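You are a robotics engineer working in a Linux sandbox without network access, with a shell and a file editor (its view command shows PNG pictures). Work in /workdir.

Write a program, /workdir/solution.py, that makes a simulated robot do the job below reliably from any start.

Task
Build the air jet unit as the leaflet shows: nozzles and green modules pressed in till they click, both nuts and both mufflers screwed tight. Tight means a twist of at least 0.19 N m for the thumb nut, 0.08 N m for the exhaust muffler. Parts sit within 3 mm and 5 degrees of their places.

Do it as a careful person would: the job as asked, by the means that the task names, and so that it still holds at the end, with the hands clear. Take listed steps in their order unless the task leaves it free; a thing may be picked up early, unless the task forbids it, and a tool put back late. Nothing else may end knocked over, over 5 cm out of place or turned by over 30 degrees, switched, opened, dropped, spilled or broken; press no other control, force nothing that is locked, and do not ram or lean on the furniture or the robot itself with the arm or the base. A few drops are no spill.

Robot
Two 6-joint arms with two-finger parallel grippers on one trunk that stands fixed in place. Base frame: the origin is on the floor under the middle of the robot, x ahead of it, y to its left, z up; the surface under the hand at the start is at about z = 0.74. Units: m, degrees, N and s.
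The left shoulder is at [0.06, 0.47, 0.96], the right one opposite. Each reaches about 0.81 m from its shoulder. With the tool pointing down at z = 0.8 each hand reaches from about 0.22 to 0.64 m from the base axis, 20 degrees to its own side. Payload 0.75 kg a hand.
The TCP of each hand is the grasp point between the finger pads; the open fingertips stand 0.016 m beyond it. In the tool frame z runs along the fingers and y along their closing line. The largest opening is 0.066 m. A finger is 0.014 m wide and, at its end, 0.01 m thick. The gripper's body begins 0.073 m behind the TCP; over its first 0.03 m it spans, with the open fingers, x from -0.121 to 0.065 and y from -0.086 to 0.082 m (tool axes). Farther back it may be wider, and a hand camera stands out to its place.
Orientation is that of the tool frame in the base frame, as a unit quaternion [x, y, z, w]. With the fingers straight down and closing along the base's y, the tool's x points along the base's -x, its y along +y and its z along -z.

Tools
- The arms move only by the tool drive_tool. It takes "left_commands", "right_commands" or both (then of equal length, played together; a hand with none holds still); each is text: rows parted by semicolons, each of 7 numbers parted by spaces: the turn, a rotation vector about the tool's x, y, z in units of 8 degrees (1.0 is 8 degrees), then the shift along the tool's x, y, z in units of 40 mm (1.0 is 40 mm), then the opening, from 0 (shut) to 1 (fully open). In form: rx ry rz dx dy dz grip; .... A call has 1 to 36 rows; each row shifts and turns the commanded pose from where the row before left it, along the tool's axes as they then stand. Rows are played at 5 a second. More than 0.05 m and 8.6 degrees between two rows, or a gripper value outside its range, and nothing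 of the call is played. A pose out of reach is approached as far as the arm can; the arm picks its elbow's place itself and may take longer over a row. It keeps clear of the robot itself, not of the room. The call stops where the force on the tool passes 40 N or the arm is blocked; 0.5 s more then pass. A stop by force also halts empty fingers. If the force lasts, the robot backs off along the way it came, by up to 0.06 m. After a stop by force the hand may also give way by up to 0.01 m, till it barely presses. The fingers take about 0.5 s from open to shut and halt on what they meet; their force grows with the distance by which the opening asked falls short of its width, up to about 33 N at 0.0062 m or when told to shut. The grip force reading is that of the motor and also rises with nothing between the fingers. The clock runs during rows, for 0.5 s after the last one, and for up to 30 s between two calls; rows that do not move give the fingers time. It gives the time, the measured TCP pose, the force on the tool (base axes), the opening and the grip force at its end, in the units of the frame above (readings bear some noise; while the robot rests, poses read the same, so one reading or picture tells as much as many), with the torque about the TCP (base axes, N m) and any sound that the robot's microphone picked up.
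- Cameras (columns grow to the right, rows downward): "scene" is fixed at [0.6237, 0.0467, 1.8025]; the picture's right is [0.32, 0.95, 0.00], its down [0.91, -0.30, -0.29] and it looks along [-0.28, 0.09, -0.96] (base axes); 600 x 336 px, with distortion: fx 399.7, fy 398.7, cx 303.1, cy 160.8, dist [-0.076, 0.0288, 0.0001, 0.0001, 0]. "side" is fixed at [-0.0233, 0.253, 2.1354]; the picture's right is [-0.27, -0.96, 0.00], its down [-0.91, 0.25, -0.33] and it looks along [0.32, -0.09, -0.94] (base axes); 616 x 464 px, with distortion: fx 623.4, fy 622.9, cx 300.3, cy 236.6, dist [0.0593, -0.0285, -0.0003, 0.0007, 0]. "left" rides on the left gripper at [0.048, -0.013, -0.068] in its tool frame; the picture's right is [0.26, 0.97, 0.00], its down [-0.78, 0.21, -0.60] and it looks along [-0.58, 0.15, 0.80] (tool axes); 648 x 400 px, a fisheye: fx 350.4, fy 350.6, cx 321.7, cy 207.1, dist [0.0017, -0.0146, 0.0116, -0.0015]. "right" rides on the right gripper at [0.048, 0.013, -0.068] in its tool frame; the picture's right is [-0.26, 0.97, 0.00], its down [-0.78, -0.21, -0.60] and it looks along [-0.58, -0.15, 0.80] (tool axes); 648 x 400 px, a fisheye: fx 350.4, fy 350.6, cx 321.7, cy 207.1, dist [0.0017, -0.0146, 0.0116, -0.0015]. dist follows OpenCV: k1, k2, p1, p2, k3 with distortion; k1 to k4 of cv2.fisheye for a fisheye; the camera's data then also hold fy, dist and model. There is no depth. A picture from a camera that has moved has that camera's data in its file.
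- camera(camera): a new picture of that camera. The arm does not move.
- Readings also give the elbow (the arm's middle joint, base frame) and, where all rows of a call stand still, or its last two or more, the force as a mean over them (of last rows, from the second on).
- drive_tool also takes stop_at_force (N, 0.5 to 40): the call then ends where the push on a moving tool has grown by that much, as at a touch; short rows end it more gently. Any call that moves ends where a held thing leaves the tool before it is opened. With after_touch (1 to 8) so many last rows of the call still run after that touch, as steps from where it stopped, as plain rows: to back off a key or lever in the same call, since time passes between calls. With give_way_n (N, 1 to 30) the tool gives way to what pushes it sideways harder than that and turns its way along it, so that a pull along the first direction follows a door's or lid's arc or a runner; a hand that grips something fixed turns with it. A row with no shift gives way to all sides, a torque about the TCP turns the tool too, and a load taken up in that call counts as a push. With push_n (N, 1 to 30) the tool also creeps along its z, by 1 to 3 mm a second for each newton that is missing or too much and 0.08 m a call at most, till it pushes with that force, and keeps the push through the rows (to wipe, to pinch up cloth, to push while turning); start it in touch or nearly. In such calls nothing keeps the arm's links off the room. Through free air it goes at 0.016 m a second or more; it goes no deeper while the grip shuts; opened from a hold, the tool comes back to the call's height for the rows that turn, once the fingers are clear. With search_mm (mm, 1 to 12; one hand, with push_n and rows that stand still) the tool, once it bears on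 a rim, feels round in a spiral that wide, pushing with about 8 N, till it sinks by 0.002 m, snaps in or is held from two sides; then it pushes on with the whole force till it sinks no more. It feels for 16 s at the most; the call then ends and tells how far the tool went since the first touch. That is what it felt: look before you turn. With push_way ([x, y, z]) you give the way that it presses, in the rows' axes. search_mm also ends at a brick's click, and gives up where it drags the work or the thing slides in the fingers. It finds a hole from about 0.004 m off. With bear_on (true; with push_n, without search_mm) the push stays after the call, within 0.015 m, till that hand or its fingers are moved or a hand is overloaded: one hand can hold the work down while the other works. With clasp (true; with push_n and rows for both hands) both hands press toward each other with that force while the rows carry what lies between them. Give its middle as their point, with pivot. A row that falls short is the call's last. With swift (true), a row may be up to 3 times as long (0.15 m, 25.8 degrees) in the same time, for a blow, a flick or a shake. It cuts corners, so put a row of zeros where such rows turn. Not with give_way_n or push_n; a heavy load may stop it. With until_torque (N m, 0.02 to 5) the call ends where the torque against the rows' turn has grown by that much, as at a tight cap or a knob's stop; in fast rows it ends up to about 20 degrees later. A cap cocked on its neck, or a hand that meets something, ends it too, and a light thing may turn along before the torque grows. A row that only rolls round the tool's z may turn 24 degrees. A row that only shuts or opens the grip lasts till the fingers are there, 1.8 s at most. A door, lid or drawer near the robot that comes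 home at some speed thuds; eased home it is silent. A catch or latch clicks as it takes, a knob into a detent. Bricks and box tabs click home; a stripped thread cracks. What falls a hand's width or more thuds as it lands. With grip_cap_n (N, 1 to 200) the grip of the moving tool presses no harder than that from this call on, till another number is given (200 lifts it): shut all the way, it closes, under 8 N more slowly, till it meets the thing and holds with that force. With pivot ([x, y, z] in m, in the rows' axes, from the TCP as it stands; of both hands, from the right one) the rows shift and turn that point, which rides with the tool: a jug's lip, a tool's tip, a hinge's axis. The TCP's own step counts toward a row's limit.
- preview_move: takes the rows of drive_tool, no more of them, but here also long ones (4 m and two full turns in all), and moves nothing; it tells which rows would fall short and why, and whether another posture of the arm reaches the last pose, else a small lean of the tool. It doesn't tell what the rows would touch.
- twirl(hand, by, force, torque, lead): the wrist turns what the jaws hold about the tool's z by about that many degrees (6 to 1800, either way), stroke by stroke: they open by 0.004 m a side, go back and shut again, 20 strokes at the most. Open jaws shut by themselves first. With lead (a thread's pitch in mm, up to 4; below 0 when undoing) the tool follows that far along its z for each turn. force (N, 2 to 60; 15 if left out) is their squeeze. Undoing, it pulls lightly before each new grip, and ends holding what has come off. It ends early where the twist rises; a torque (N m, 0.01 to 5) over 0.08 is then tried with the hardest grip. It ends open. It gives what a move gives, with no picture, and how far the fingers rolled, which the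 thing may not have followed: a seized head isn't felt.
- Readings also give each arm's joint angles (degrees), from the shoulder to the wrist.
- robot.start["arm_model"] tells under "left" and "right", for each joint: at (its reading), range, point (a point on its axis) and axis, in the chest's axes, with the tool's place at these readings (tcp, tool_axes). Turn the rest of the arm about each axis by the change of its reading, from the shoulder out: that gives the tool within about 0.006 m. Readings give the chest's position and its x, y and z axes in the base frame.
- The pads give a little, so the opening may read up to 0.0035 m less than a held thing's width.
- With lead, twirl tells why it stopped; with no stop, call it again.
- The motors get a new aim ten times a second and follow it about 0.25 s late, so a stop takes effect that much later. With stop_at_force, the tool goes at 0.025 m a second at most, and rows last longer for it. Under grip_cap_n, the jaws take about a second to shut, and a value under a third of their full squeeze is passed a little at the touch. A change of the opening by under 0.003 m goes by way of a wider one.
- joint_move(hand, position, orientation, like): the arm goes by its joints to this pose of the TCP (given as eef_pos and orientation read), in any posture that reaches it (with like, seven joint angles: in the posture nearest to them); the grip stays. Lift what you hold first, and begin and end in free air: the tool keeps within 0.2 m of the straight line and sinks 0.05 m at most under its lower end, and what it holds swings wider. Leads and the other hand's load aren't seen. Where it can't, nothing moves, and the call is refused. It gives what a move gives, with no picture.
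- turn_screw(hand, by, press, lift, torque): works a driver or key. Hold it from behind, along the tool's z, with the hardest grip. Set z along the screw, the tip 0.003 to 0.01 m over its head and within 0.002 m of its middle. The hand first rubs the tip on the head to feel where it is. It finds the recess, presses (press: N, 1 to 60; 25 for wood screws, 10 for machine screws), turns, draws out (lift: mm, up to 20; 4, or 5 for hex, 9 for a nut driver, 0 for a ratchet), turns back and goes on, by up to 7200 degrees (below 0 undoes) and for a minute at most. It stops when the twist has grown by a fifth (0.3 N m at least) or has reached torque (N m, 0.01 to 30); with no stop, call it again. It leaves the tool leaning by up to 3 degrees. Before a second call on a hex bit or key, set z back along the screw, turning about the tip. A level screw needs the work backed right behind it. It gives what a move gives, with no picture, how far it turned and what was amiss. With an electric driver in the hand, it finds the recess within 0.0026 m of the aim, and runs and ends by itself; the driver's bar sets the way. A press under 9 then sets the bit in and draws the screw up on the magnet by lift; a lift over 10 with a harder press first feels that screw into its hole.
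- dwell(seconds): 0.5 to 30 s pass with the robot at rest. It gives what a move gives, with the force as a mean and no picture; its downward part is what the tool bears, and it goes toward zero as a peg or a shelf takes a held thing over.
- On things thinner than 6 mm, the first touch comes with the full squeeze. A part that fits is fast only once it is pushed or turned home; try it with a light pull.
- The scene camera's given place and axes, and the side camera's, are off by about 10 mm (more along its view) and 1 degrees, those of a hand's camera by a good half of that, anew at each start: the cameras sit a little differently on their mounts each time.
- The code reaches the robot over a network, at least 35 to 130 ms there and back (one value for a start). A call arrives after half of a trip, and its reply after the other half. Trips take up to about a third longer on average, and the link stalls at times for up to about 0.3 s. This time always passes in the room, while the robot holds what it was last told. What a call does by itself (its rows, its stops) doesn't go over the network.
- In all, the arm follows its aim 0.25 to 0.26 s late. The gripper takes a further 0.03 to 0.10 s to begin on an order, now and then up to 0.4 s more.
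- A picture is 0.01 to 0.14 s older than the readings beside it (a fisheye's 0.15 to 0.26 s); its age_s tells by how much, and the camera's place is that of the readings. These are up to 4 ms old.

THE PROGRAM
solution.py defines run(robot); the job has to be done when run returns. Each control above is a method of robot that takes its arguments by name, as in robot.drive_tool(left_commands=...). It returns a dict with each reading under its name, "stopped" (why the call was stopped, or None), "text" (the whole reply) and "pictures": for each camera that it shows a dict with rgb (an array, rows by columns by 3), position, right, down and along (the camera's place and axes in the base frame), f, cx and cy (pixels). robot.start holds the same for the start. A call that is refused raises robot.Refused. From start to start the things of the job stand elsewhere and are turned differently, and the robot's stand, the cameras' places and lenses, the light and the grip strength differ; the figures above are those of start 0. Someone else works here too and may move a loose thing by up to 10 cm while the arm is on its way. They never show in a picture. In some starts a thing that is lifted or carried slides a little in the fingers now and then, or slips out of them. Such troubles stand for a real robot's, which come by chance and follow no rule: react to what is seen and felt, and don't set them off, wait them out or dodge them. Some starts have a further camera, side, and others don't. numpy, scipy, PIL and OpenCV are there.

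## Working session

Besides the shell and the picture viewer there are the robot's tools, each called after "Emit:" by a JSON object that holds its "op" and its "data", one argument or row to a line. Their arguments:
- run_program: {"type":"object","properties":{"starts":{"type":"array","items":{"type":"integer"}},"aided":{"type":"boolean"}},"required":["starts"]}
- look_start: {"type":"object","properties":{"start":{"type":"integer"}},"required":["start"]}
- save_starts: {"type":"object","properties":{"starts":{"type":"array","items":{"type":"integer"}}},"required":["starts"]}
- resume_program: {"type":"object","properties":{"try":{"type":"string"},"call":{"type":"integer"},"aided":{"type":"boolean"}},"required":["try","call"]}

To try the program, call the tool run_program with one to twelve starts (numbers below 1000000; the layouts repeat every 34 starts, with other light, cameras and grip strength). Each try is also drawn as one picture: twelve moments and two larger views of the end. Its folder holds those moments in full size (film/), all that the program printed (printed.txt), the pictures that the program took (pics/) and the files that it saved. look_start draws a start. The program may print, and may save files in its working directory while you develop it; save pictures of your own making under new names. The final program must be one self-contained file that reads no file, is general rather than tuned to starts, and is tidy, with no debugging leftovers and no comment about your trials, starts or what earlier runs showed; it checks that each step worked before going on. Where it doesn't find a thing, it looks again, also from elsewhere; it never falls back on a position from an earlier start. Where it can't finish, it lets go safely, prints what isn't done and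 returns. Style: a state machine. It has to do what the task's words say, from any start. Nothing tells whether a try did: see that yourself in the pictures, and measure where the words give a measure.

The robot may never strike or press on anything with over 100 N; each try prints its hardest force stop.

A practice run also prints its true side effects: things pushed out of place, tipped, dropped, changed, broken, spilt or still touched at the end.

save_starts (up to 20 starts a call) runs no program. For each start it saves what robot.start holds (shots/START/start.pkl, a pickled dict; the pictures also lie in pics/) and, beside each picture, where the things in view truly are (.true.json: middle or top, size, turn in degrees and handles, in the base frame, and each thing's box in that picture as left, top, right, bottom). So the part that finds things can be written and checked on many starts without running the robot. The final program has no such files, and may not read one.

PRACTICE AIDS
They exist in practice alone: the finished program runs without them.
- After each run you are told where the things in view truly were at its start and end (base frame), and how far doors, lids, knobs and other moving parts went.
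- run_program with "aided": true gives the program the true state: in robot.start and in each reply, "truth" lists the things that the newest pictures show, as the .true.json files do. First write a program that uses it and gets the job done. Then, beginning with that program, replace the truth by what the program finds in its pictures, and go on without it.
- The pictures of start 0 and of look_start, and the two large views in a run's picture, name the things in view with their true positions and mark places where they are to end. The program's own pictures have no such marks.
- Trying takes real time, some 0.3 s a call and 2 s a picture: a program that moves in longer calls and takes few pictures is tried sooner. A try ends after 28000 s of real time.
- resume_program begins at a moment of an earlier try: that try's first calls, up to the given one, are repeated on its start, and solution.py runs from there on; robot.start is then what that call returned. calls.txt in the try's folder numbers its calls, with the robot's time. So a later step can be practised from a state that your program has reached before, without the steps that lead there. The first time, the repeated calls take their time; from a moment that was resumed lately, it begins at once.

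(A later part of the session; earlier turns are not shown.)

```bash
cd /workdir && cat src/k_bench.py src/e_parts.py
```

```text
from j_plan import *


# ------------------------------------------------- moving about and looking

TRANSIT = TABLE + 0.125
SWEEP = [np.array([x, y, TABLE]) for x in (0.33, 0.58) for y in (-0.25, 0.0, 0.25, 0.5)]
# Views that tell an arm's errors: the tool's height (m), roll and pitch (degrees), and the opening (mm).
CALIBRATION = ((0.19, 0, 0, 66), (0.14, 60, 0, 46), (0.14, -60, 0, 26), (0.16, 0, -20, 10), (0.13, 120, 0, 66))


def raised(T, by):
    return shifted(T, UP * by * MM)


class Bench:
    """The things on the table, and the ways of moving among them and of finding them."""

    def __init__(self, robot):
        self.robot, self.belief = robot, Belief()
        self.arms = [Arm(robot, self.belief, name) for name in SIDES]
        for arm in self.arms:
            arm.relax()
        self.parked, self.things, self.avoided = set(), [], []
        self.known = np.zeros((0, 3))
        self.overview, self.overview_fresh, self.overview_error = None, False, np.eye(4)
        self.table = np.ones(BENCH_SHAPE, np.uint8)
        self.airspace = np.ones(BENCH_SHAPE)

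    def bodies(self, but=None):
        """All that is known to stand on the table, but for one thing or one part."""
        return [body for thing in self.things if thing is not but for body in thing.bodies(but=but)]

    def room(self, but=None, more=()):
        return Room([*self.bodies(but), *self.avoided, *more], self.airspace)

    def nearest_arm(self, point):
        return min(self.arms, key=lambda arm: norm((point - arm.shoulder)[:2]))

    def way(self, arm, target):
        """Poses that lead over everything on the table to a target, and keep the hand from what stands around it."""
        start, room = arm.tool(), Room([], self.airspace)
        if norm((target - start)[:2, 3]) < 0.012 and norm(spin_vector(inv(start) @ target)) < 6 * DEG:
            return [target]
        high = [within_reach(arm.shoulder, shifted(T, UP * max(TRANSIT - T[2, 3], 0))) for T in (start, target)]
        points = np.vstack([BODY_RIM, corners_of([Body(arm.load.kind.solids, arm.load.at)])]) if arm.load else BODY_RIM
        out = room.overhang(np.array([glide(arm.shoulder, *high, k / 12) for k in range(13)]), points)
        detour = []
        if out.max() > max(out[0], out[-1], -0.015) + 0.005:
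            inward = [np.array([0.36, 0.2 * arm.side, T[2, 3]]) - T[:3, 3] for T in high]
            detour = [shifted(T, unit(way) * min(norm(way), 0.14)) for T, way in zip(high, inward)]
            log("   detour", out)  # DEV
        return [high[0], high[0], *detour, high[1], high[1], target]

    def park(self, arm):
        """Folds an arm away over the robot's own stand."""
        if arm not in self.parked:
            facing = about(2, -88 * DEG * arm.side)
            arm.move(*self.way(arm, pose(arm.shoulder + facing @ [0.25, 0, -0.04], facing @ TOOL_DOWN)))
            self.parked.add(arm)

    def travel(self, arm, target, roughly=False):
        """Brings a hand to rest at a pose, or roughly as near as it reaches; the other arm makes room first."""
        for other in self.arms:
            if other is not arm:
                self.park(other)
        self.parked.discard(arm)
        if not arm.go(*self.way(arm, target), rest=1):
            if arm.stopped or not roughly:
                raise Hindered("the %s hand was stopped on its way" % arm.name)
            arm.drive([STILL] * 2)

    def view(self, arm, point, height, roll=0, pitch=0):
        """Takes a picture of a point, from as near above it as the hand can safely get."""
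        out, turn = point - arm.shoulder, about(2, roll * DEG) @ TOOL_DOWN @ about(1, pitch * DEG)
        shifts, poses, price = lattice((-0.3, 0.3), (-0.3, 0.3), 0, 0.02), [], []
        for lean in (0, 12, 24, -15, -30):
            ideal = pose(turn=about(1, -lean * DEG)) @ pose(turn[:, 0] * [0.035, 0.035, 0] + UP * height, turn)
            ideal[:3, 3] *= height / ideal[2, 3]
            poses += [shifted(flat(*point[:2], TABLE, math.atan2(out[1], out[0])) @ ideal, shift) for shift in shifts]
            price += [(norm(shift) / 0.06) ** 2 + (lean / 20) ** 2 for shift in shifts]
        price = Room([], self.airspace).price(arm, np.array(poses), 66) + price
        self.travel(arm, poses[price.argmin()], roughly=True)
        return arm.shoot()

    def look_down(self):
        """Takes the overhead picture, with both arms out of its way."""
        for arm in self.arms:
            self.park(arm)
        self.arms[0].drive([STILL])
        self.overview, self.overview_fresh = Picture(self.robot.camera(camera="scene")["pictures"]["scene"]), True
        self.chart()

    def overview_camera(self):
        return self.overview_error @ self.overview.given

    def register_overview(self):
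        """Corrects the overhead camera's pose by the things that the hands have placed."""
        pivot = pose(corners_of(self.bodies()).mean(0))
        fit = match(self.overview, self.overview.given, self.bodies(), (), pivot, spread_of((18, 18, 12), (0.5, 0.5, 1)))
        log("   overview", fit.score, fit.count, fit.step[:3] / MM, fit.step[3:] / DEG)  # DEV
        if good(fit, 0.4):
            self.overview_error = inv(pivot @ nudge(fit.step) @ inv(pivot))
        self.known = corners_of(self.bodies())
        self.chart()

    def chart(self):
        self.table = bare_table(TopView(self.overview, self.overview_camera(), TABLE), self.known)
        self.airspace = airspace_over(self.table)

    def stands(self):
        """Places on the bare table where a part might be set down."""
        inner = cv2.erode(self.table, disc(0.016))[::10, ::10] > 0
        return [pose(point) for point in bench_points(TABLE)[::10, ::10][inner] if point[0] < 0.62]

    def taken(self, at):
        """Whether a known thing stands at that place."""
        point = at[:3, 3] + UP * 7 * MM
        return any(solid.distance(apply(inv(T), point[None]))[0] < 4 * MM for solids, T in self.bodies() for solid in solids)

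    def on_table(self, at):
        outline = convex_patch(bench_points(TABLE)[self.table > 0])
        return cv2.pointPolygonTest(outline, ((at[:2, 3] - BENCH_LOW)[::-1] / CELL * 16).tolist(), True) * CELL / 16 > -0.03

    def confirm(self, thing, guess, looks=2):
        """Looks closely at where a thing may be; if it is there or near, it is known from then on.

        A big thing that seems to lie well aside may be half out of the picture, so it gets a second look.
        """
        arm = self.nearest_arm(guess[:3, 3])
        if not arm.load:
            arm.set_opening(66)
        picture = self.view(arm, guess[:3, 3], 0.15 if thing.single else 0.2)
        near = [at for at in sightings(picture, arm.camera(), arm.shades(), thing, 0.35) if norm((at - guess)[:3, 3]) < 0.16]
        fits = []
        for at in [at for at in [guess, *near] if not self.taken(at)][:5]:
            thing.put(at, 8, 6)
            fits.append((at, fit_thing(arm, picture, thing, self.bodies())[2]))
        fits = [(merit(fit) * math.exp(-norm(fit.step[:2]) / 0.5), at) for at, fit in fits if good(fit)]
        for _, at in sorted(fits, key=lambda pair: -pair[0]):
            if looks > 1 and not thing.single and norm((at - guess)[:3, 3]) > 0.07:
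                return self.confirm(thing, at, looks - 1)
            thing.put(at, 8, 6)
            if observe(arm, picture, thing, self.bodies()) and not self.taken(thing.at()):
                self.things.append(thing)
                self.known = np.vstack([self.known, corners_of(thing.bodies())])
                self.chart()
                log("found", thing.kind.name, thing.at()[:2, 3] / MM, yaw_of(thing.at()) / DEG)  # DEV
                return True
        return False

    def views(self):
        """Pictures to search in, each with its camera and what shades it: from overhead, then from the hands."""
        if self.overview_fresh:
            yield self.overview, self.overview_camera(), ()
        self.look_down()
        yield self.overview, self.overview_camera(), ()
        for point in SWEEP:
            arm = self.nearest_arm(point)
            yield self.view(arm, point, 0.22), arm.camera(), arm.shades()

    def find(self, thing, last=None):
        """Searches for a thing, first around where it last was, till a hand's camera has seen it closely."""
        if thing in self.things:
            self.things.remove(thing)
        if last is not None and self.confirm(thing, last):
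            thing.hard_to_see = norm((thing.at() - last)[:3, 3]) < 4 * MM
            return True
        for view in self.views():
            guesses = [at for at in sightings(*view, thing, 0.45 if thing.single else 0.35)
                       if self.on_table(at) and not self.taken(at)]
            if any(self.confirm(thing, guess) for guess in guesses[:3]):
                return True
        return False

    def grounds(self):
        return [Body(thing.solids, thing.at()) for thing in self.things]

    def adopt(self, kind, at):
        """Enters a part at that pose: with the thing that it rests on, or as a thing of its own."""
        middle = apply(at, middle_of(kind))
        for thing, ground in zip(self.things, self.grounds()):
            if ground_under(middle, [ground]) > TABLE + MM:
                thing.parts.append(Part(kind, inv(thing.at()) @ at))
                return thing
        thing = Thing(self.belief, kind)
        thing.put(at, 1.5, 2)
        thing.parts[0].at = inv(thing.at()) @ at
        self.things.append(thing)
        return thing

    def forget(self, thing, part):
        thing.parts.remove(part)
        if thing.single:
            self.things.remove(thing)

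    def leads(self, kind, view, near):
        """Unexplained patches of a part's paint in a view, the nearest to a point first."""
        picture, camera, shades = view
        known = [Body([solid for solid in solids if solid.paint != "grey"], at) for solids, at in self.bodies()]
        points = [point for point in blobs(picture, camera, [*shades, *known], kind) if self.on_table(pose(point))]
        return sorted(points, key=lambda point: norm((point - near)[:2]))[:6]

    def fallen_at(self, kind, views, points, guesses=()):
        """The pose in which two views show a part in line with one of some points, or None."""
        ways = [at for point in points for at in ways_to_lie(kind, views[0][1][:3, 3], point, self.grounds())]
        views = [(picture, camera, [*shades, *self.bodies()]) for picture, camera, shades in views]
        return fit_fallen(kind, [*guesses, *ways], views)

    def examine(self, kind, point, guesses=()):
        """Looks from two sides for a fallen part about a point: whether it is there, and the views."""
        arm, views = self.nearest_arm(point), []
        arm.set_opening(66)
        for roll in (0, 70):
            picture = self.view(arm, point, 0.15, roll)
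            for thing in self.things:
                if not thing.single and norm((thing.at()[:3, 3] - point)[:2]) < 0.16:
                    thing.loosen(1.5, 1)
                    observe(arm, picture, thing, self.bodies(but=thing))
            views.append((picture, arm.camera(), arm.shades()))
        points = [lead for lead in self.leads(kind, views[0], point) if norm((lead - point)[:2]) < 0.07]
        at = self.fallen_at(kind, views, points[:3], guesses)
        if at is not None:
            at = laid_down(kind, at, self.grounds())
            self.adopt(kind, at)
            log("found fallen", kind.name, at[:3, 3] / MM, lean_of(at) / DEG)  # DEV
        return at is not None, views

    def find_fallen(self, kind, last, origin):
        """Searches for a part that may lie anyhow: where it was last, at the place it came from, then all over."""
        tried = [last[:3, 3] * [1, 1, 0] + UP * TABLE]
        found, views = self.examine(kind, tried[0], [origin])
        for view in () if found else itertools.chain(views, self.views()):
            for point in self.leads(kind, view, tried[0]):
                new = all(norm((point - other)[:2]) > 0.02 for other in tried)
                if new and (not view[0].fisheye or self.fallen_at(kind, [view, view], [point]) is not None):
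                    tried.append(point)
                    if self.examine(kind, point)[0]:
                        return True
        return found

    def calibrate(self, slack=0):
        """Works out each arm's joint errors and its camera's place; False if more pictures than the slack don't fit."""
        shots = []
        for arm in self.arms:
            near, far = sorted(self.things, key=lambda thing: norm((thing.at()[:3, 3] - arm.shoulder)[:2]))
            for thing, (height, roll, pitch, opening) in [*((near, view) for view in CALIBRATION), (far, CALIBRATION[0])]:
                arm.set_opening(opening)
                shots.append((arm, thing, self.view(arm, thing.at()[:3, 3], height, roll, pitch), arm.joints, arm.width))
            arm.mount = find_mount(nominal_mount(arm.side), [(shot[2], shot[4]) for shot in shots if shot[0] is arm])
            log("mount", arm.name, step_of(inv(nominal_mount(arm.side)) @ arm.mount) / np.repeat([MM, DEG], 3))  # DEV
        now = [(arm, arm.joints, arm.width) for arm in self.arms]
        agreed = self.agree(shots) <= slack
        for arm, arm.joints, arm.width in now:
            self.belief.fade(arm.wander, WANDER, 0)
            self.belief.fade(arm.errors, JOINT_ERROR, float(agreed))
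        return agreed

    def agree(self, shots):
        """Reconciles the pictures in several orders and keeps the best outcome; the number that don't fit it."""
        before, count, outcomes = self.belief.mean.copy(), len(CALIBRATION) + 1, []
        for first in (0, 1, 2, 4):
            self.belief.mean = before.copy()
            order = sorted(range(len(shots)), key=lambda k: (k // count, (k - first) % count))
            missed = [self.reconcile([shots[k] for k in order]) for _ in range(2)][-1]
            outcomes.append((missed, self.belief.mean.copy(), self.belief.spread.copy()))
            if not missed:
                break
        missed, self.belief.mean, self.belief.spread = min(outcomes, key=lambda outcome: outcome[0])
        return missed

    def reconcile(self, shots):
        """Learns the joint errors and the things' places anew from some pictures; the number that don't fit."""
        for arm in self.arms:
            self.belief.doubt(arm.errors, JOINT_ERROR)
        for thing in self.things:
            thing.put(thing.at(), 20, 3)
        missed = 0
        for arm, thing, picture, arm.joints, arm.width in shots:
            self.belief.fade(arm.wander, WANDER, 0)
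            missed += not observe(arm, picture, thing, self.bodies(but=thing))
        log("offsets", *[arm.offsets() / DEG for arm in self.arms], *[t.at()[:2, 3] / MM for t in self.things], missed)  # DEV
        return missed

    def look(self, arm, thing):
        """A picture from where the hand is, to learn from a thing in it; None if that is no longer there."""
        picture = arm.shoot()
        for shift, turn, least in ((0.3, 0.1, 0.3 if thing.hard_to_see else 0.5), (6, 3, 0.55 if thing.single else 0.35)):
            thing.loosen(shift, turn * (3 if thing.single else 1))
            if observe(arm, picture, thing, self.bodies(but=thing), least):
                return picture
        return None
from d_hand import *


# -------------------------------------------------------------- the parts

PITCHES, STUDS, ROWS = (-63, -21, 21, 63), (-105, 105), (-69, -23, 23, 69)

# A part's frame lies in the middle of its foot; lengths are in millimetres, angles in degrees.
#   turns: after this turn it looks the same (0 if it is round)
#   tips:  how high on it the fingertips reach
#   holds: where it can be gripped: x, y, the tool's turn, the width there, a price
#   rim:   how far above its seat it first meets the manifold
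#   entry: how far above its seat it comes to rest when it is lowered into the mouth
#   twist: the torque that counts as tight (N m)
Kind = namedtuple("Kind", "name solids turns tips holds rim entry fastening twist", defaults=[None] * 6)

NOZZLE = Kind("nozzle", [rod(0, 0, 0, 10, 8, "orange"), rod(0, 0, 10, 26, 14, "orange"),
                         rod(0, 0, 26, 39, 14, "orange", top=6.2), dot(0, 0, 39, 3, "dark")],
              0, 14, [(0, 0, 0, 14, 0)], 9, 5.8, "click")
VALVE = Kind("valve", [box(0, 11.8, 0, 23.1, 23.8, 36, "blue"), box(0, -18, 0, 31.8, 23.1, 23.6, "dark"),
                       dot(0, -18.2, 33.4, 6.1, "red")],
             360, 8, [(0, 8, 90, 24, 0), (0, 8, -90, 24, 0), (0, 0, 0, 60, 1.5), (0, 0, 180, 60, 1.5)], 6, 0, "pins")
BAR = Kind("bar", [box(0, 0, 0, 10, 236.6, 17.9, "red"), *(dot(x, 0, 10, 7.6, "dark") for x in STUDS)],
           180, 4, [(x, 0, 0, 18, (x / 40) ** 2) for x in (0, -42, 42)], 22, 9, "studs")
NUT = Kind("nut", [rod(0, 0, 0, 6, 14, "brass"), rod(0, 0, 6, 16, 25.3, "brass"),
                   *(dot(0, 0, z, 7, "dark") for z in (-0.05, 16))],
           0, 5, [(0, 0, 0, 26, 0)], 12, 5.8, "thread", 0.19)
MODULE = Kind("module", [box(0, 0, 0, 8, 12, 20, "dark"), box(0, 0, 8, 35.3, 19.1, 27.2, "green"),
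                         dot(0, 0, 36, 3.6, "brass")],
              180, 17, [(0, 0, 90, 20, 0), (0, 0, 0, 28, 0)], 7.3, 6, "click")
MUFFLER = Kind("muffler", [rod(0, 0, 0, 7, 9.6, "dark"), rod(0, 0, 7, 11.6, 17.8, "dark"),
                           rod(0, 0, 11.6, 35, 17, "white"), rod(0, 0, 35, 37, 17, "white", top=14)],
               0, 17, [(0, 0, 0, 17, 0)], 7, 3, "thread", 0.08)

MANIFOLD = Kind("manifold", [
    box(0, 0, 0, 22, 270, 150, "grey", traced=False), box(0, -53, 22, 30.2, 164, 34, "dark"),
    *(rod(x, 62, 22, 31, 14.6, "brass") for x in PITCHES), *(rod(x, 62, 31, 32.9, 13.8, "dark") for x in PITCHES),
    *(rod(x, -45, 22, 29.2, 17.6, "brass") for x in (-116, 116)), *(dot(x, -45, 29.2, 10.4, "dark") for x in (-116, 116)),
    *(dot(x, 18, 22.1, 8.8, "dark") for x in PITCHES), *(dot(x, 18, 22.2, 6.1, "grey") for x in PITCHES),
    *(rod(x, 18, 22, 67, 6, None, traced=False) for x in STUDS)], 360)
TRAY = Kind("tray", [
    box(-5, 0, 0, 13.9, 150, 180, "grey", traced=False), *(dot(50, y, 13.9, 10.6, "dark") for y in (-46, 46)),
    *(dot(0, y, 13.9, 9.2, "dark") for y in ROWS), *(box(-55, y, 13.9, 13.95, 21.4, 13.4, "dark") for y in ROWS)], 360)


def spot(x, y, z, yaw=0):
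    return flat(x * MM, y * MM, z * MM, yaw * DEG)


# Where the parts stand in the tray, and where they are to end on the manifold, in the leaflet's order.
TRAY_SEATS = [*((NOZZLE, spot(0, y, 4)) for y in ROWS), *((MODULE, spot(-55, y, 6, 90)) for y in ROWS),
              *((MUFFLER, spot(50, y, 7)) for y in (-46, 46))]
UNIT_SEATS = [*((NOZZLE, spot(x, 62, 24)) for x in PITCHES), *((VALVE, spot(x, 6, 22)) for x in PITCHES),
              (BAR, spot(0, 18, 45.3)), *((NUT, spot(x, 18, 55.1)) for x in STUDS),
              *((MODULE, spot(x, -53, 22.9)) for x in PITCHES), *((MUFFLER, spot(x, -45, 22.3)) for x in (-116, 116))]
# Flat corners of the manifold where a small part can stand while it changes hands.
UNIT_LEDGES = [spot(x, y, 22) for x in (-118, -100, 100, 118) for y in (56, -15)]
```

```bash
cd /workdir && sed -n 345,690p src/l_job.py; cat tools/tplan.py
```

```text
            raise Setback("something is in the way of the " + kind.name)
        self.let_go()
        self.thing = self.bench.adopt(kind, flat(*held[:2, 3], place[2, 3], yaw_of(held @ inv(place))) @ pose(turn=place[:3, :3]))
        self.part = self.thing.parts[-1]
        if early or (self.thing.single and self.bench.look(arm, self.thing) is None):
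            raise self.mislaid("the %s did not stay where it was put")
        return self.choose

    def align(self):
        arm, rim = self.arm, self.task.kind.rim
        self.bench.travel(arm, self.holding_at(rim + 12))
        self.look_at_unit()
        arm.move(self.holding_at(rim + 3), stride=0.005)
        within = (0.6 if self.task.kind.fastening in ("pins", "studs") else 0.9, 1.8, 0.2 if self.task.kind is BAR else 1.0)
        for _ in range(3):
            arm.settle(self.holding_at(rim + 2.5), arm.load.at[:3, 3], within)
            arm.drive([STILL])
            self.look_at_unit()
            miss = arm.miss(self.holding_at(rim + 2.5), arm.load.at[:3, 3])
            log("   aligned", miss / np.repeat([MM, DEG], 3))  # DEV
            if self.load_in_doubt():
                raise Setback("the %s has shifted in the fingers" % self.task.kind.name)
            if norm(miss[:2]) < (within[0] + 0.4) * MM and abs(miss[5]) < 1.5 * within[2] * DEG:
                break
        arm.snapped = False
        return self.sink_bar if self.task.kind is BAR else self.sink

    def press(self, force, search):
        """Pushes the held part straight down, feeling for the mouth within so many mm."""
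        way = [float(v) for v in -self.arm.tool()[2, :3]]
        self.arm.drive([STILL] * 3, push_n=force, push_way=way, search_mm=search)
        log("   pressed", force, self.height())  # DEV

    def off_place(self):
        """The held part's pose, counted from the place that it is brought to."""
        return inv(self.unit.at() @ self.place) @ self.arm.load_at()

    def in_mouth(self):
        """Whether the held part has entered its seat."""
        off = inv(self.unit.at() @ self.task.seat) @ self.arm.load_at()
        if self.task.kind is BAR:
            return abs(off[0, 3]) < 8 * MM and (np.abs(holes_of(off)[:, 1:]) < (4, 17.5)).all()
        if self.task.kind is NOZZLE and (self.arm.load.missed or lean_of(off) > 5.5 * DEG):
            return False
        return upright(off) and norm(off[:2, 3]) < 4 * MM and -5 < off[2, 3] / MM < self.task.kind.entry + 3

    def glance(self):
        """Corrects the places of the manifold and of the held part, if a picture shows them."""
        picture = self.bench.look(self.arm, self.unit)
        if picture:
            observe_load(self.arm, picture, self.bench.bodies())
        log("   sunk", step_of(self.off_place()) / np.repeat([MM, DEG], 3))  # DEV

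    def check_entry(self):
        self.glance()
        if not self.in_mouth():
            raise Setback("the %s did not go into its seat" % self.task.kind.name)

    def sink(self):
        kind, self.seating = self.task.kind, True
        self.lower(kind.entry - 2)
        if kind.fastening == "click":
            return self.click
        for search in (3, 4):
            if self.height() > kind.entry + 0.4 * min(kind.rim - kind.entry, 6):
                self.press(7, search)
                self.lower(kind.entry - 2)
        self.check_entry()
        return self.start_thread if kind.fastening == "thread" else self.release

    def rub(self, *offsets, depth=3):
        """Slides the held bar, under a light push, through these offsets (mm) along and across its place."""
        start, frame = self.holding_at(self.height() - depth), (self.unit.at() @ self.place)[:3, :2]
        self.arm.go(*(shifted(start, frame @ offset * MM) for offset in offsets), stride=0.0008, free=False)
        log("   rubbed", self.height(), self.arm.force)  # DEV

    def sink_bar(self):
        """Gets the bar onto both studs. Where it comes to lie on them, it is aimed anew, rubbed along, or felt round with.

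        One end on its stud tells the bar's place lengthwise better than the pictures do.
        """
        arm, aside, span, self.seating = self.arm, np.zeros(6), min(3 + self.setbacks, 5), True
        for attempt in range(6):
            self.lower(12.5)
            for search in (4, 5) if attempt in (3, 5) else ():
                if self.height() > 13.5:
                    self.press(7, search)
            self.glance()
            if self.in_mouth():
                return self.bed_bar
            if self.height() < 17.3:
                back = pose((-self.off_place()[0, 3], 0, 0))
                arm.load = arm.load._replace(at=arm.load.at @ back, taken_at=arm.load.taken_at @ back)
            miss = step_of(self.off_place()) * [1, 1, 0, 0, 0, 1]
            aside = aside / 2 - 0.25 * miss
            arm.relax()
            arm.go(self.holding_at(BAR.rim + 3.5, miss), stride=0.0025, free=False)
            if abs(miss[1]) > 8 * MM or lean_of(arm.tool() @ inv(self.grasp.at)) > 7 * DEG:
                break
            arm.settle(self.holding_at(BAR.rim + 2.5, aside), arm.load.at[:3, 3], (0.6, 1.8, 0.2))
            if attempt in (1, 3):
                self.rub((0, 0), (-span, 0), (span, 0), (0, 0), depth=5)
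        raise Setback("the bar did not go onto its studs")

    def bed_bar(self):
        """Gets the bar past the shoulders of the posts, by rubbing it to and fro across them."""
        for attempt in range(6):
            self.lower(-2)
            self.glance()
            if holes_of(self.off_place())[:, 2].max() < 4:
                break
            self.arm.relax()
            ways = [3.5 * np.array([math.sin(angle), math.cos(angle)]) for angle in np.array([0, 90]) * DEG + attempt * 0.6]
            self.rub(ways[0], -ways[0], ways[1], -ways[1], (0, 0))
        return self.release

    def click(self):
        """Presses till the click is heard. A part that stays all the way down under the harder press has clicked before."""
        for force in (20, 28):
            if not self.arm.snapped:
                self.press(force, 3)
            if self.arm.snapped:
                break
            self.check_entry()
        self.bottomed = self.height() < 1.2 and not self.arm.load.missed
        return self.release

    def start_thread(self):
        """Gives the part a first turn before it is let go."""
        arm, at = self.arm, self.unit.at() @ self.place
        last = max((last for first, last in arcs(arm, self.bench.room(), at, self.grasp) if first == 0), default=0)
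        if last:
            self.turn(min(last, 320), until_torque=0.1)
        return self.release

    def release(self):
        self.let_go()
        return self.review

    def review(self):
        """Looks whether the part is in its seat; if it only stands there, it is the next to be taken."""
        kind, seat = self.task.kind, self.task.seat
        expected = raised(seat, kind.entry if kind.fastening == "thread" else 0)
        seen, self.seating = self.see_seated(kind, expected), False
        down = seen is not None and self.in_place(seen, expected, 2 if kind is BAR else 5)
        if kind.fastening == "click":
            down = self.arm.snapped or (down and self.bottomed)
        self.fell = self.unit.at() @ seat if seen is None and not down else None
        if self.fell is not None:
            raise Setback("the %s is not in its seat" % kind.name)
        part = Part(kind, seen)
        self.unit.parts.append(part)
        if not down:
            raise Setback("the %s is not down in its seat" % kind.name)
        part.at, part.seated, part.clicked = expected, True, kind.fastening == "click" and self.arm.snapped
        return self.task_done()

    def see_seated(self, kind, expected, but=None):
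        """The pose on the manifold in which a new picture shows a part, if need be from other sides, or None."""
        arm, point = self.arm, (self.unit.at() @ expected)[:3, 3]
        guesses = [raised(expected, lift) for lift in (0, 5, 10)]
        if kind is BAR:
            guesses += [raised(expected, 4.5) @ pose(turn=about(1, pitch * DEG)) for pitch in (-2.5, 2.5)]
        for roll in (0, 50, -50):
            if roll or norm((arm.tool()[:3, 3] - point)[:2]) > 0.06:
                self.bench.view(arm, point, 0.125, roll)
            seen = observe_part(arm, self.look_at_unit(), kind, [self.unit.at() @ at for at in guesses],
                                self.bench.bodies(but=but), spread_of((1, 1, 2), (2, 2, 1.5)))
            if seen is not None:
                return inv(self.unit.at()) @ seen
        return None

    @staticmethod
    def in_place(at, seat, lean=5):
        off = inv(seat) @ at
        return norm(off[:2, 3]) < 3 * MM and off[2, 3] < 3 * MM and lean_of(off) < lean * DEG

    # -- screwing

    def turn(self, by, **options):
        """Turns the hand clockwise about the seat's axis, by so many degrees; False if it is stopped."""
        arm, tool = self.arm, self.arm.tool()
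        if tilt_of(self.grasp.at) < 4 * DEG:
            count = math.ceil(abs(by) / 24)
            options = options if by > 0 else {}
            return arm.drive([np.r_[0, 0, 0, 0, 0, by / count * DEG]] * count, **options)
        axis, count = pose((self.unit.at() @ self.task.seat)[:3, 3]), math.ceil(abs(by) / 6)
        return arm.go(*(axis @ spot(0, 0, 0, -by * (k + 1) / count) @ inv(axis) @ tool for k in range(count)), free=False)

    def stroke(self, length, snug):
        """One clockwise stroke: its length and its most twist.

        It goes slowly on a snug part or once the twist rises, and ends where the fingers slip.
        Late in the stroke of a leaning hand, the joints' friction reads like twist and isn't counted.
        """
        arm, kind, plumb = self.arm, self.task.kind, tilt_of(self.grasp.at) < 4 * DEG
        limits, done, most, creep, slips = SCREWING[kind.name], 0, 0.0, 12 * snug, 0
        while done < length - 3 and slips < 5 and arm.width / MM > self.grasp.across - 5:
            before = yaw_of(arm.tool() @ inv(self.grasp.at))
            by = min(length - done, 4 if creep else 10 if done == 0 else 360 if plumb else 25)
            free = self.turn(by, **({"until_torque": kind.twist / 2} if by > 10 else {}))
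            done += by if free else max(1, (before - yaw_of(arm.tool() @ inv(self.grasp.at)) + 0.2) % (2 * math.pi) / DEG - 11)
            most = max(most, arm.twist) if plumb or done < 62 else most
            slips += 5 if arm.twist >= limits.strong else arm.twist > limits.firm
            creep = max(creep - 1, 8 * (not free or arm.twist > min(0.15, kind.twist + 0.04)))
            log("     turn", by, done, free, "twist", arm.twist, arm.force)  # DEV
        return done, most

    def screw(self):
        """Turns a threaded part down stroke by stroke, till it is tight or, when it is only run down, nearly there."""
        kind, seat, part = self.task.kind, self.task.seat, self.seated_part(self.task.seat)
        arm, self.grasp, first, last = plan_strokes(self.bench.arms, self.bench.room(but=part), kind, self.unit.at() @ seat)
        log("   strokes", arm.name, tilt_of(self.grasp.at) / DEG, first, last)  # DEV
        self.arm, opening, limits = arm, self.grasp.across + 10, SCREWING[kind.name]

        def start():
            return self.unit.at() @ part.at @ spot(0, 0, 0, -first) @ self.grasp.at

        def come_down():
            arm.set_opening(opening)
            self.bench.travel(arm, raised(start(), 30))
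            self.look_at_unit()
            arm.move(raised(start(), 1), stride=0.012, stop_at_force=18)
            self.look_at_unit()

        self.planned = start()
        come_down()
        turns, firm, slips = 0.0, 0, 0
        while True:
            arm.settle(start(), apply(inv(self.grasp.at), (0, 0, (kind.tips + 6) * MM)), within=(1.0, 1.5, 8), tries=4)
            if not arm.shut_on(self.grasp.across, grip_cap_n=min(limits.squeeze / math.cos(tilt_of(self.grasp.at)), 200)):
                raise Hindered("the fingers did not get the " + kind.name)
            done, most = self.stroke(last - first, snug=part.twist > limits.firm)
            slid_off = self.free_fingers(opening)
            turns, firm, slips = turns + done / 360, firm + (most > limits.firm), slips + slid_off
            height = max((part.at - seat)[2, 3] / MM - done / 360, 0)
            part.at, part.twist = raised(seat, height), max(part.twist, most)
            if slid_off or most > limits.firm:
                self.unit.loosen(*((8, 4) if slid_off else (1.5, 0.7)))
            log("   stroke", done, most, "turns", turns, "height", height, "slid off" * slid_off)  # DEV
            if most >= limits.strong or firm > 1 or (self.task.action == "run down" and height < 1.6):
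                break
            if slips > 2:
                raise Hindered("the fingers keep sliding off the " + kind.name)
            if turns > kind.entry + 6:
                raise Setback("the %s does not get tight" % kind.name)
            if slid_off:
                come_down()
                continue
            self.turn(-done)
            if height < 0.5:
                arm.drive([STILL])
                self.look_at_unit()
        arm.move(raised(arm.tool(), 25), stride=0.012, rest=2)
        seen = self.see_seated(kind, part.at, but=part)
        if self.task.action == "tighten":
            if seen is None or not self.in_place(seen, seat):
                raise Setback("the %s is not down in its seat" % kind.name)
            part.at = seat
        return self.task_done()

    def free_fingers(self, opening):
        """Opens the fingers and lifts their force limit; True if they were empty, when they first rise clear of the work."""
        arm, empty = self.arm, bool(self.arm.width < 4 * MM)
        clear = raised(arm.tool(), 25)
        # The robot cuts short the first move after it has lost what it held.
        if empty and not arm.go(clear, stride=0.012):
            arm.move(clear, stride=0.012)
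        arm.set_opening(opening)
        arm.drive([STILL] * 2, grip_cap_n=200)
        return empty

    # -- troubles and the end

    def recover(self):
        """Frees the hand upward, and takes the job up again where it stands."""
        arm = self.arm
        if arm.load and arm.width < 4 * MM:
            self.fell, arm.load = arm.load_at(), None
            self.seating = norm((self.fell - self.unit.at() @ self.task.seat)[:3, 3]) < 0.04
        elif arm.load and self.seating:
            self.seating = self.in_mouth()
            if self.seating:
                return self.release
        if not arm.load and arm.grip < 0.1:
            self.free_fingers(max(arm.width / MM, self.grasp.across if self.grasp else 0) + 10)
        arm.move(shifted(arm.tool(), UP * max(TRANSIT - arm.tool()[2, 3], 0)), stride=0.012, rest=2)
        return self.resume()

    def resume(self):
        """The state that deals with what is open."""
        open_matters = ((not self.ready, self.survey), (self.lost, self.search), (self.arm.load, self.carry),
                        (self.seating, self.review), (self.fell is not None, self.retrieve), (True, self.choose))
        return next(state for pending, state in open_matters if pending)

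    def inspect(self):
        """A last look at every seat."""
        self.arm = arm = self.bench.arms[0]
        arm.set_opening(66)
        unseen = list(self.unit.parts)
        for x, roll in ((-75, 0), (0, 0), (75, 0), (75, 90), (-75, 90), (-75, -90), (75, -90)):
            picture = self.bench.view(arm, apply(self.unit.at(), (x * MM, 0, 0)), 0.15, roll)
            if not observe(arm, picture, self.unit):
                continue
            for part in list(unseen):
                at = self.unit.at() @ part.at
                seen = observe_part(arm, picture, part.kind, [at], self.bench.bodies(but=part), spread_of(1, 1.5))
                if seen is not None and self.in_place(seen, at):
                    unseen.remove(part)
            if not unseen:
                break
        for part in unseen:
            print("Not seen in its seat at the end: a", part.kind.name)
        return self.report

    def report(self):
        parts = self.unit.parts
        twists = ", ".join("%s %.2f" % (part.kind.name, part.twist) for part in parts if part.twist)
        clicks = sum(part.clicked for part in parts)
        print("Fitted %d parts and heard %d clicks. Twists (N m): %s." % (len(parts), clicks, twists))
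        return self.finish

    def finish(self):
        for arm in self.bench.arms:
            self.bench.park(arm)
        return None

    def give_up(self):
        """Says what is left, puts down what the hand holds, and clears the bench."""
        print("Stopped, since %s. Not done: %s." % (self.why, ", ".join("%s %s" % (t.action, t.kind.name) for t in self.tasks)))
        arm = self.arm
        if arm.load:
            arm.go(shifted(arm.tool(), UP * (TABLE - arm.load_at()[2, 3])), stride=0.005, stop_at_force=10)
            arm.open_to(self.grasp.across + 10)
        return self.finish() if arm.go(shifted(arm.tool(), UP * 0.06), stride=0.012) else None


def run(robot):
    robot = Spy(robot)  # DEV
    robot.Refused = robot.r.Refused  # DEV
    job = Job(robot)  # DEV
    job.run()  # DEV
    return say("END calls", robot.n, "t", robot.t, "pics", COUNT[0], "left", len(job.tasks))  # DEV
    Job(robot).run()
import sys,pickle,json,time; sys.path[:0]=['/workdir/src','/workdir/tools']
from j_plan import *
import i_find; i_find.log=lambda *a:None
from truth import things
class A:
    failed_at = []
    def __init__(s,n): s.name=n;s.side=SIDES[n];s.shoulder=np.array([.06,.47*SIDES[n],.96])
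    def offsets(s): return np.zeros(6)
arms=[A('left'),A('right')]
def layout(s):
    T=things(s);g=lambda n:[flat(*t['centre'][:2],TABLE,t['yaw']*DEG) for t in T if t['name']==n]
    M=g('valve manifold')[0]@spot(0,-2.5,0);nz=g('air nozzle');tray=flat(*np.mean([a[:3,3] for a in nz],0),yaw_of(nz[0])+math.pi)
    parts=[(k,tray@a) for k,a in TRAY_SEATS]+[(VALVE,a) for a in g('solenoid valve')]+[(BAR,a) for a in g('clamp bar')]+[(NUT,a) for a in g('thumb nut')]
    d=pickle.load(open(f'/workdir/shots/{s}/start.pkl','rb'));p=Picture(d['pictures']['scene'])
    c=[a for a in sightings(p,p.given,(),Thing(Belief(),NUT),.6) if norm((a-parts[-1][1])[:2,3])>.04]
    parts.append((NUT,c[0] if c else tray@spot(110,0,0)))
    fixed=[Body(MANIFOLD.solids,M),Body(TRAY.solids,tray)]
    pts=corners_of(fixed+[Body(k.solids,a) for k,a in parts])
    m=np.zeros(BENCH_SHAPE,np.uint8);cv2.fillConvexPoly(m,convex_patch(pts),1,shift=4)
    P=bench_points(TABLE);tab=(cv2.dilate(m,disc(.03))>0)|((P[...,0]>pts[:,0].min())&(P[...,0]<.70)&(P[...,1]>-.3)&(P[...,1]<.62))
    st=P[::10,::10][cv2.erode(tab.astype(np.uint8),disc(.016))[::10,::10]>0]
    return M,tray,parts,fixed,airspace_over(tab.astype(np.uint8)),[pose(p) for p in st if p[0]<.62]
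def follow(kind,place,seat,room,stands,toppled=False):
    R=Route(arms,room,kind,seat,stands,toppled);txt=''
    for hop in range(6):
        pr,arm,g,tw=R.pick(place)
        if pr>3 and place[2,3]<.76 and kind in (BAR,NUT,VALVE):
            r=min((r for a in arms for r in (rakes if kind is BAR else tugs)(a,R,place)),key=lambda r:r.price,default=None)
            if r and r.price<pr: txt+='(%.1f rake %.1f %s%d %.0f)'%(pr,r.price,r.arm.name[0],round(tilt_of(r.start)/DEG),norm((r.end-r.start)[:3,3])/MM); place=r.leaves; continue
        if hop==0: txt='%.1f'%pr
        if not np.isfinite(pr): break
        _,place,done=R.drop(arm,g);txt+='%s%d%s'%(arm.name[0].upper(),round(tilt_of(g.at)/DEG)*(-1 if g.at[2,0]>0.01 else 1),('*' if g.price else '')+('' if done else '~' if lean_of(place)>.2 else '^' if place[2,3]>.75 else '_%d'%(place[0,3]*100) if kind is NUT else '_'))
        if done and kind is NOZZLE: txt+='<%d'%math.degrees(math.acos(min(1,abs(unit((place@g.at)[:2,0])@unit((place[:3,3]-arm.shoulder)[:2])))))
        if done: break
    return txt
if __name__=='__main__':
  only=[a for a in sys.argv[1:] if not a.isdigit()]
  for s in [int(a) for a in sys.argv[1:] if a.isdigit()]:
    M,tray,parts,fixed,air,st=layout(s);out=[];t0=time.time();rng=np.random.default_rng(s)
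    for kind,seat in UNIT_SEATS:
        cand=[i for i,(k,a) in enumerate(parts) if k is kind];i=min(cand,key=lambda i:norm(parts[i][1][:2,3]-arms[0].shoulder[:2]));place=parts.pop(i)[1]
        room=Room(fixed+[Body(k.solids,a) for k,a in parts],air)
        stands=st+([M@l for l in UNIT_LEDGES] if kind not in(VALVE,BAR) else [])
        if 'fall' in only:
            if len(cand)==2 or kind is BAR:
                rest=level_rests(kind)[rng.integers(1,len(level_rests(kind)))] if kind is not NOZZLE and kind is not MUFFLER else lying_rests(kind)[0]
                at=flat(*place[:2,3],TABLE+(.0139 if kind in(NOZZLE,MODULE,MUFFLER) else 0),rng.uniform(0,6.3))@rest
                t1=time.time(); out.append(kind.name[:2]+'[%d]'%(lean_of(at)/DEG+.5)+follow(kind,at,M@seat,room,stands,True)+'(%.0fs)'%(time.time()-t1))
        elif not only or kind.name in only: out.append(kind.name[:2]+follow(kind,place,M@seat,room,stands))
        if kind in (NUT,MUFFLER):
            try: p=plan_strokes(arms,Room(fixed,air),kind,M@seat); out[-1:]=[''.join(out[-1:])+'{%s%d:%d}'%(p.arm.name[0],round(tilt_of(p.grasp.at)/DEG)*(-1 if p.grasp.price else 1),p.last-p.first)]
            except Setback: out.append('{NONE}')
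        fixed.append(Body(kind.solids,M@seat))
    print(s,' '.join(out),'%.0fs'%(time.time()-t0),flush=True)
```

```bash
cd /workdir && tail -n 40 runs/034_start263/printed.txt; echo ------; tail -n 40 runs/034_start268/printed.txt; ls runs/034_start263 runs/034_start268
```

```text
Setback in step set_down: the nozzle did not stay where it was put.
Setback in step align: the valve has left the fingers.
Setback in step review: the valve is not in its seat.
Setback in step make_room: no hand can take a valve.
Setback in step make_room: no hand can take a valve.
Setback in step make_room: no hand can take a valve.
Stopped, since no hand can take a valve. Not done: fit valve, fit valve, fit valve, fit valve, fit bar, fit nut, fit nut, run down nut, tighten nut, tighten nut, tighten nut, fit module, fit module, fit module, fit module, fit muffler, fit muffler, tighten muffler, tighten muffler.
------
Setback in step approach: the valve is not where it was.
Setback in step lift: the bar has left the fingers.
Setback in step retrieve: the bar was not found.
Setback in step retrieve: the bar was not found.
Setback in step make_room: no hand can take a bar.
Stopped, since no hand can take a bar. Not done: fit bar, fit nut, fit nut, run down nut, tighten nut, tighten nut, tighten nut, fit module, fit module, fit module, fit module, fit muffler, fit muffler, tighten muffler, tighten muffler.
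runs/034_start263:
calls.txt
film
film.png
pics
printed.txt
solution.py

runs/034_start268:
calls.txt
film
film.png
pics
printed.txt
solution.py
```

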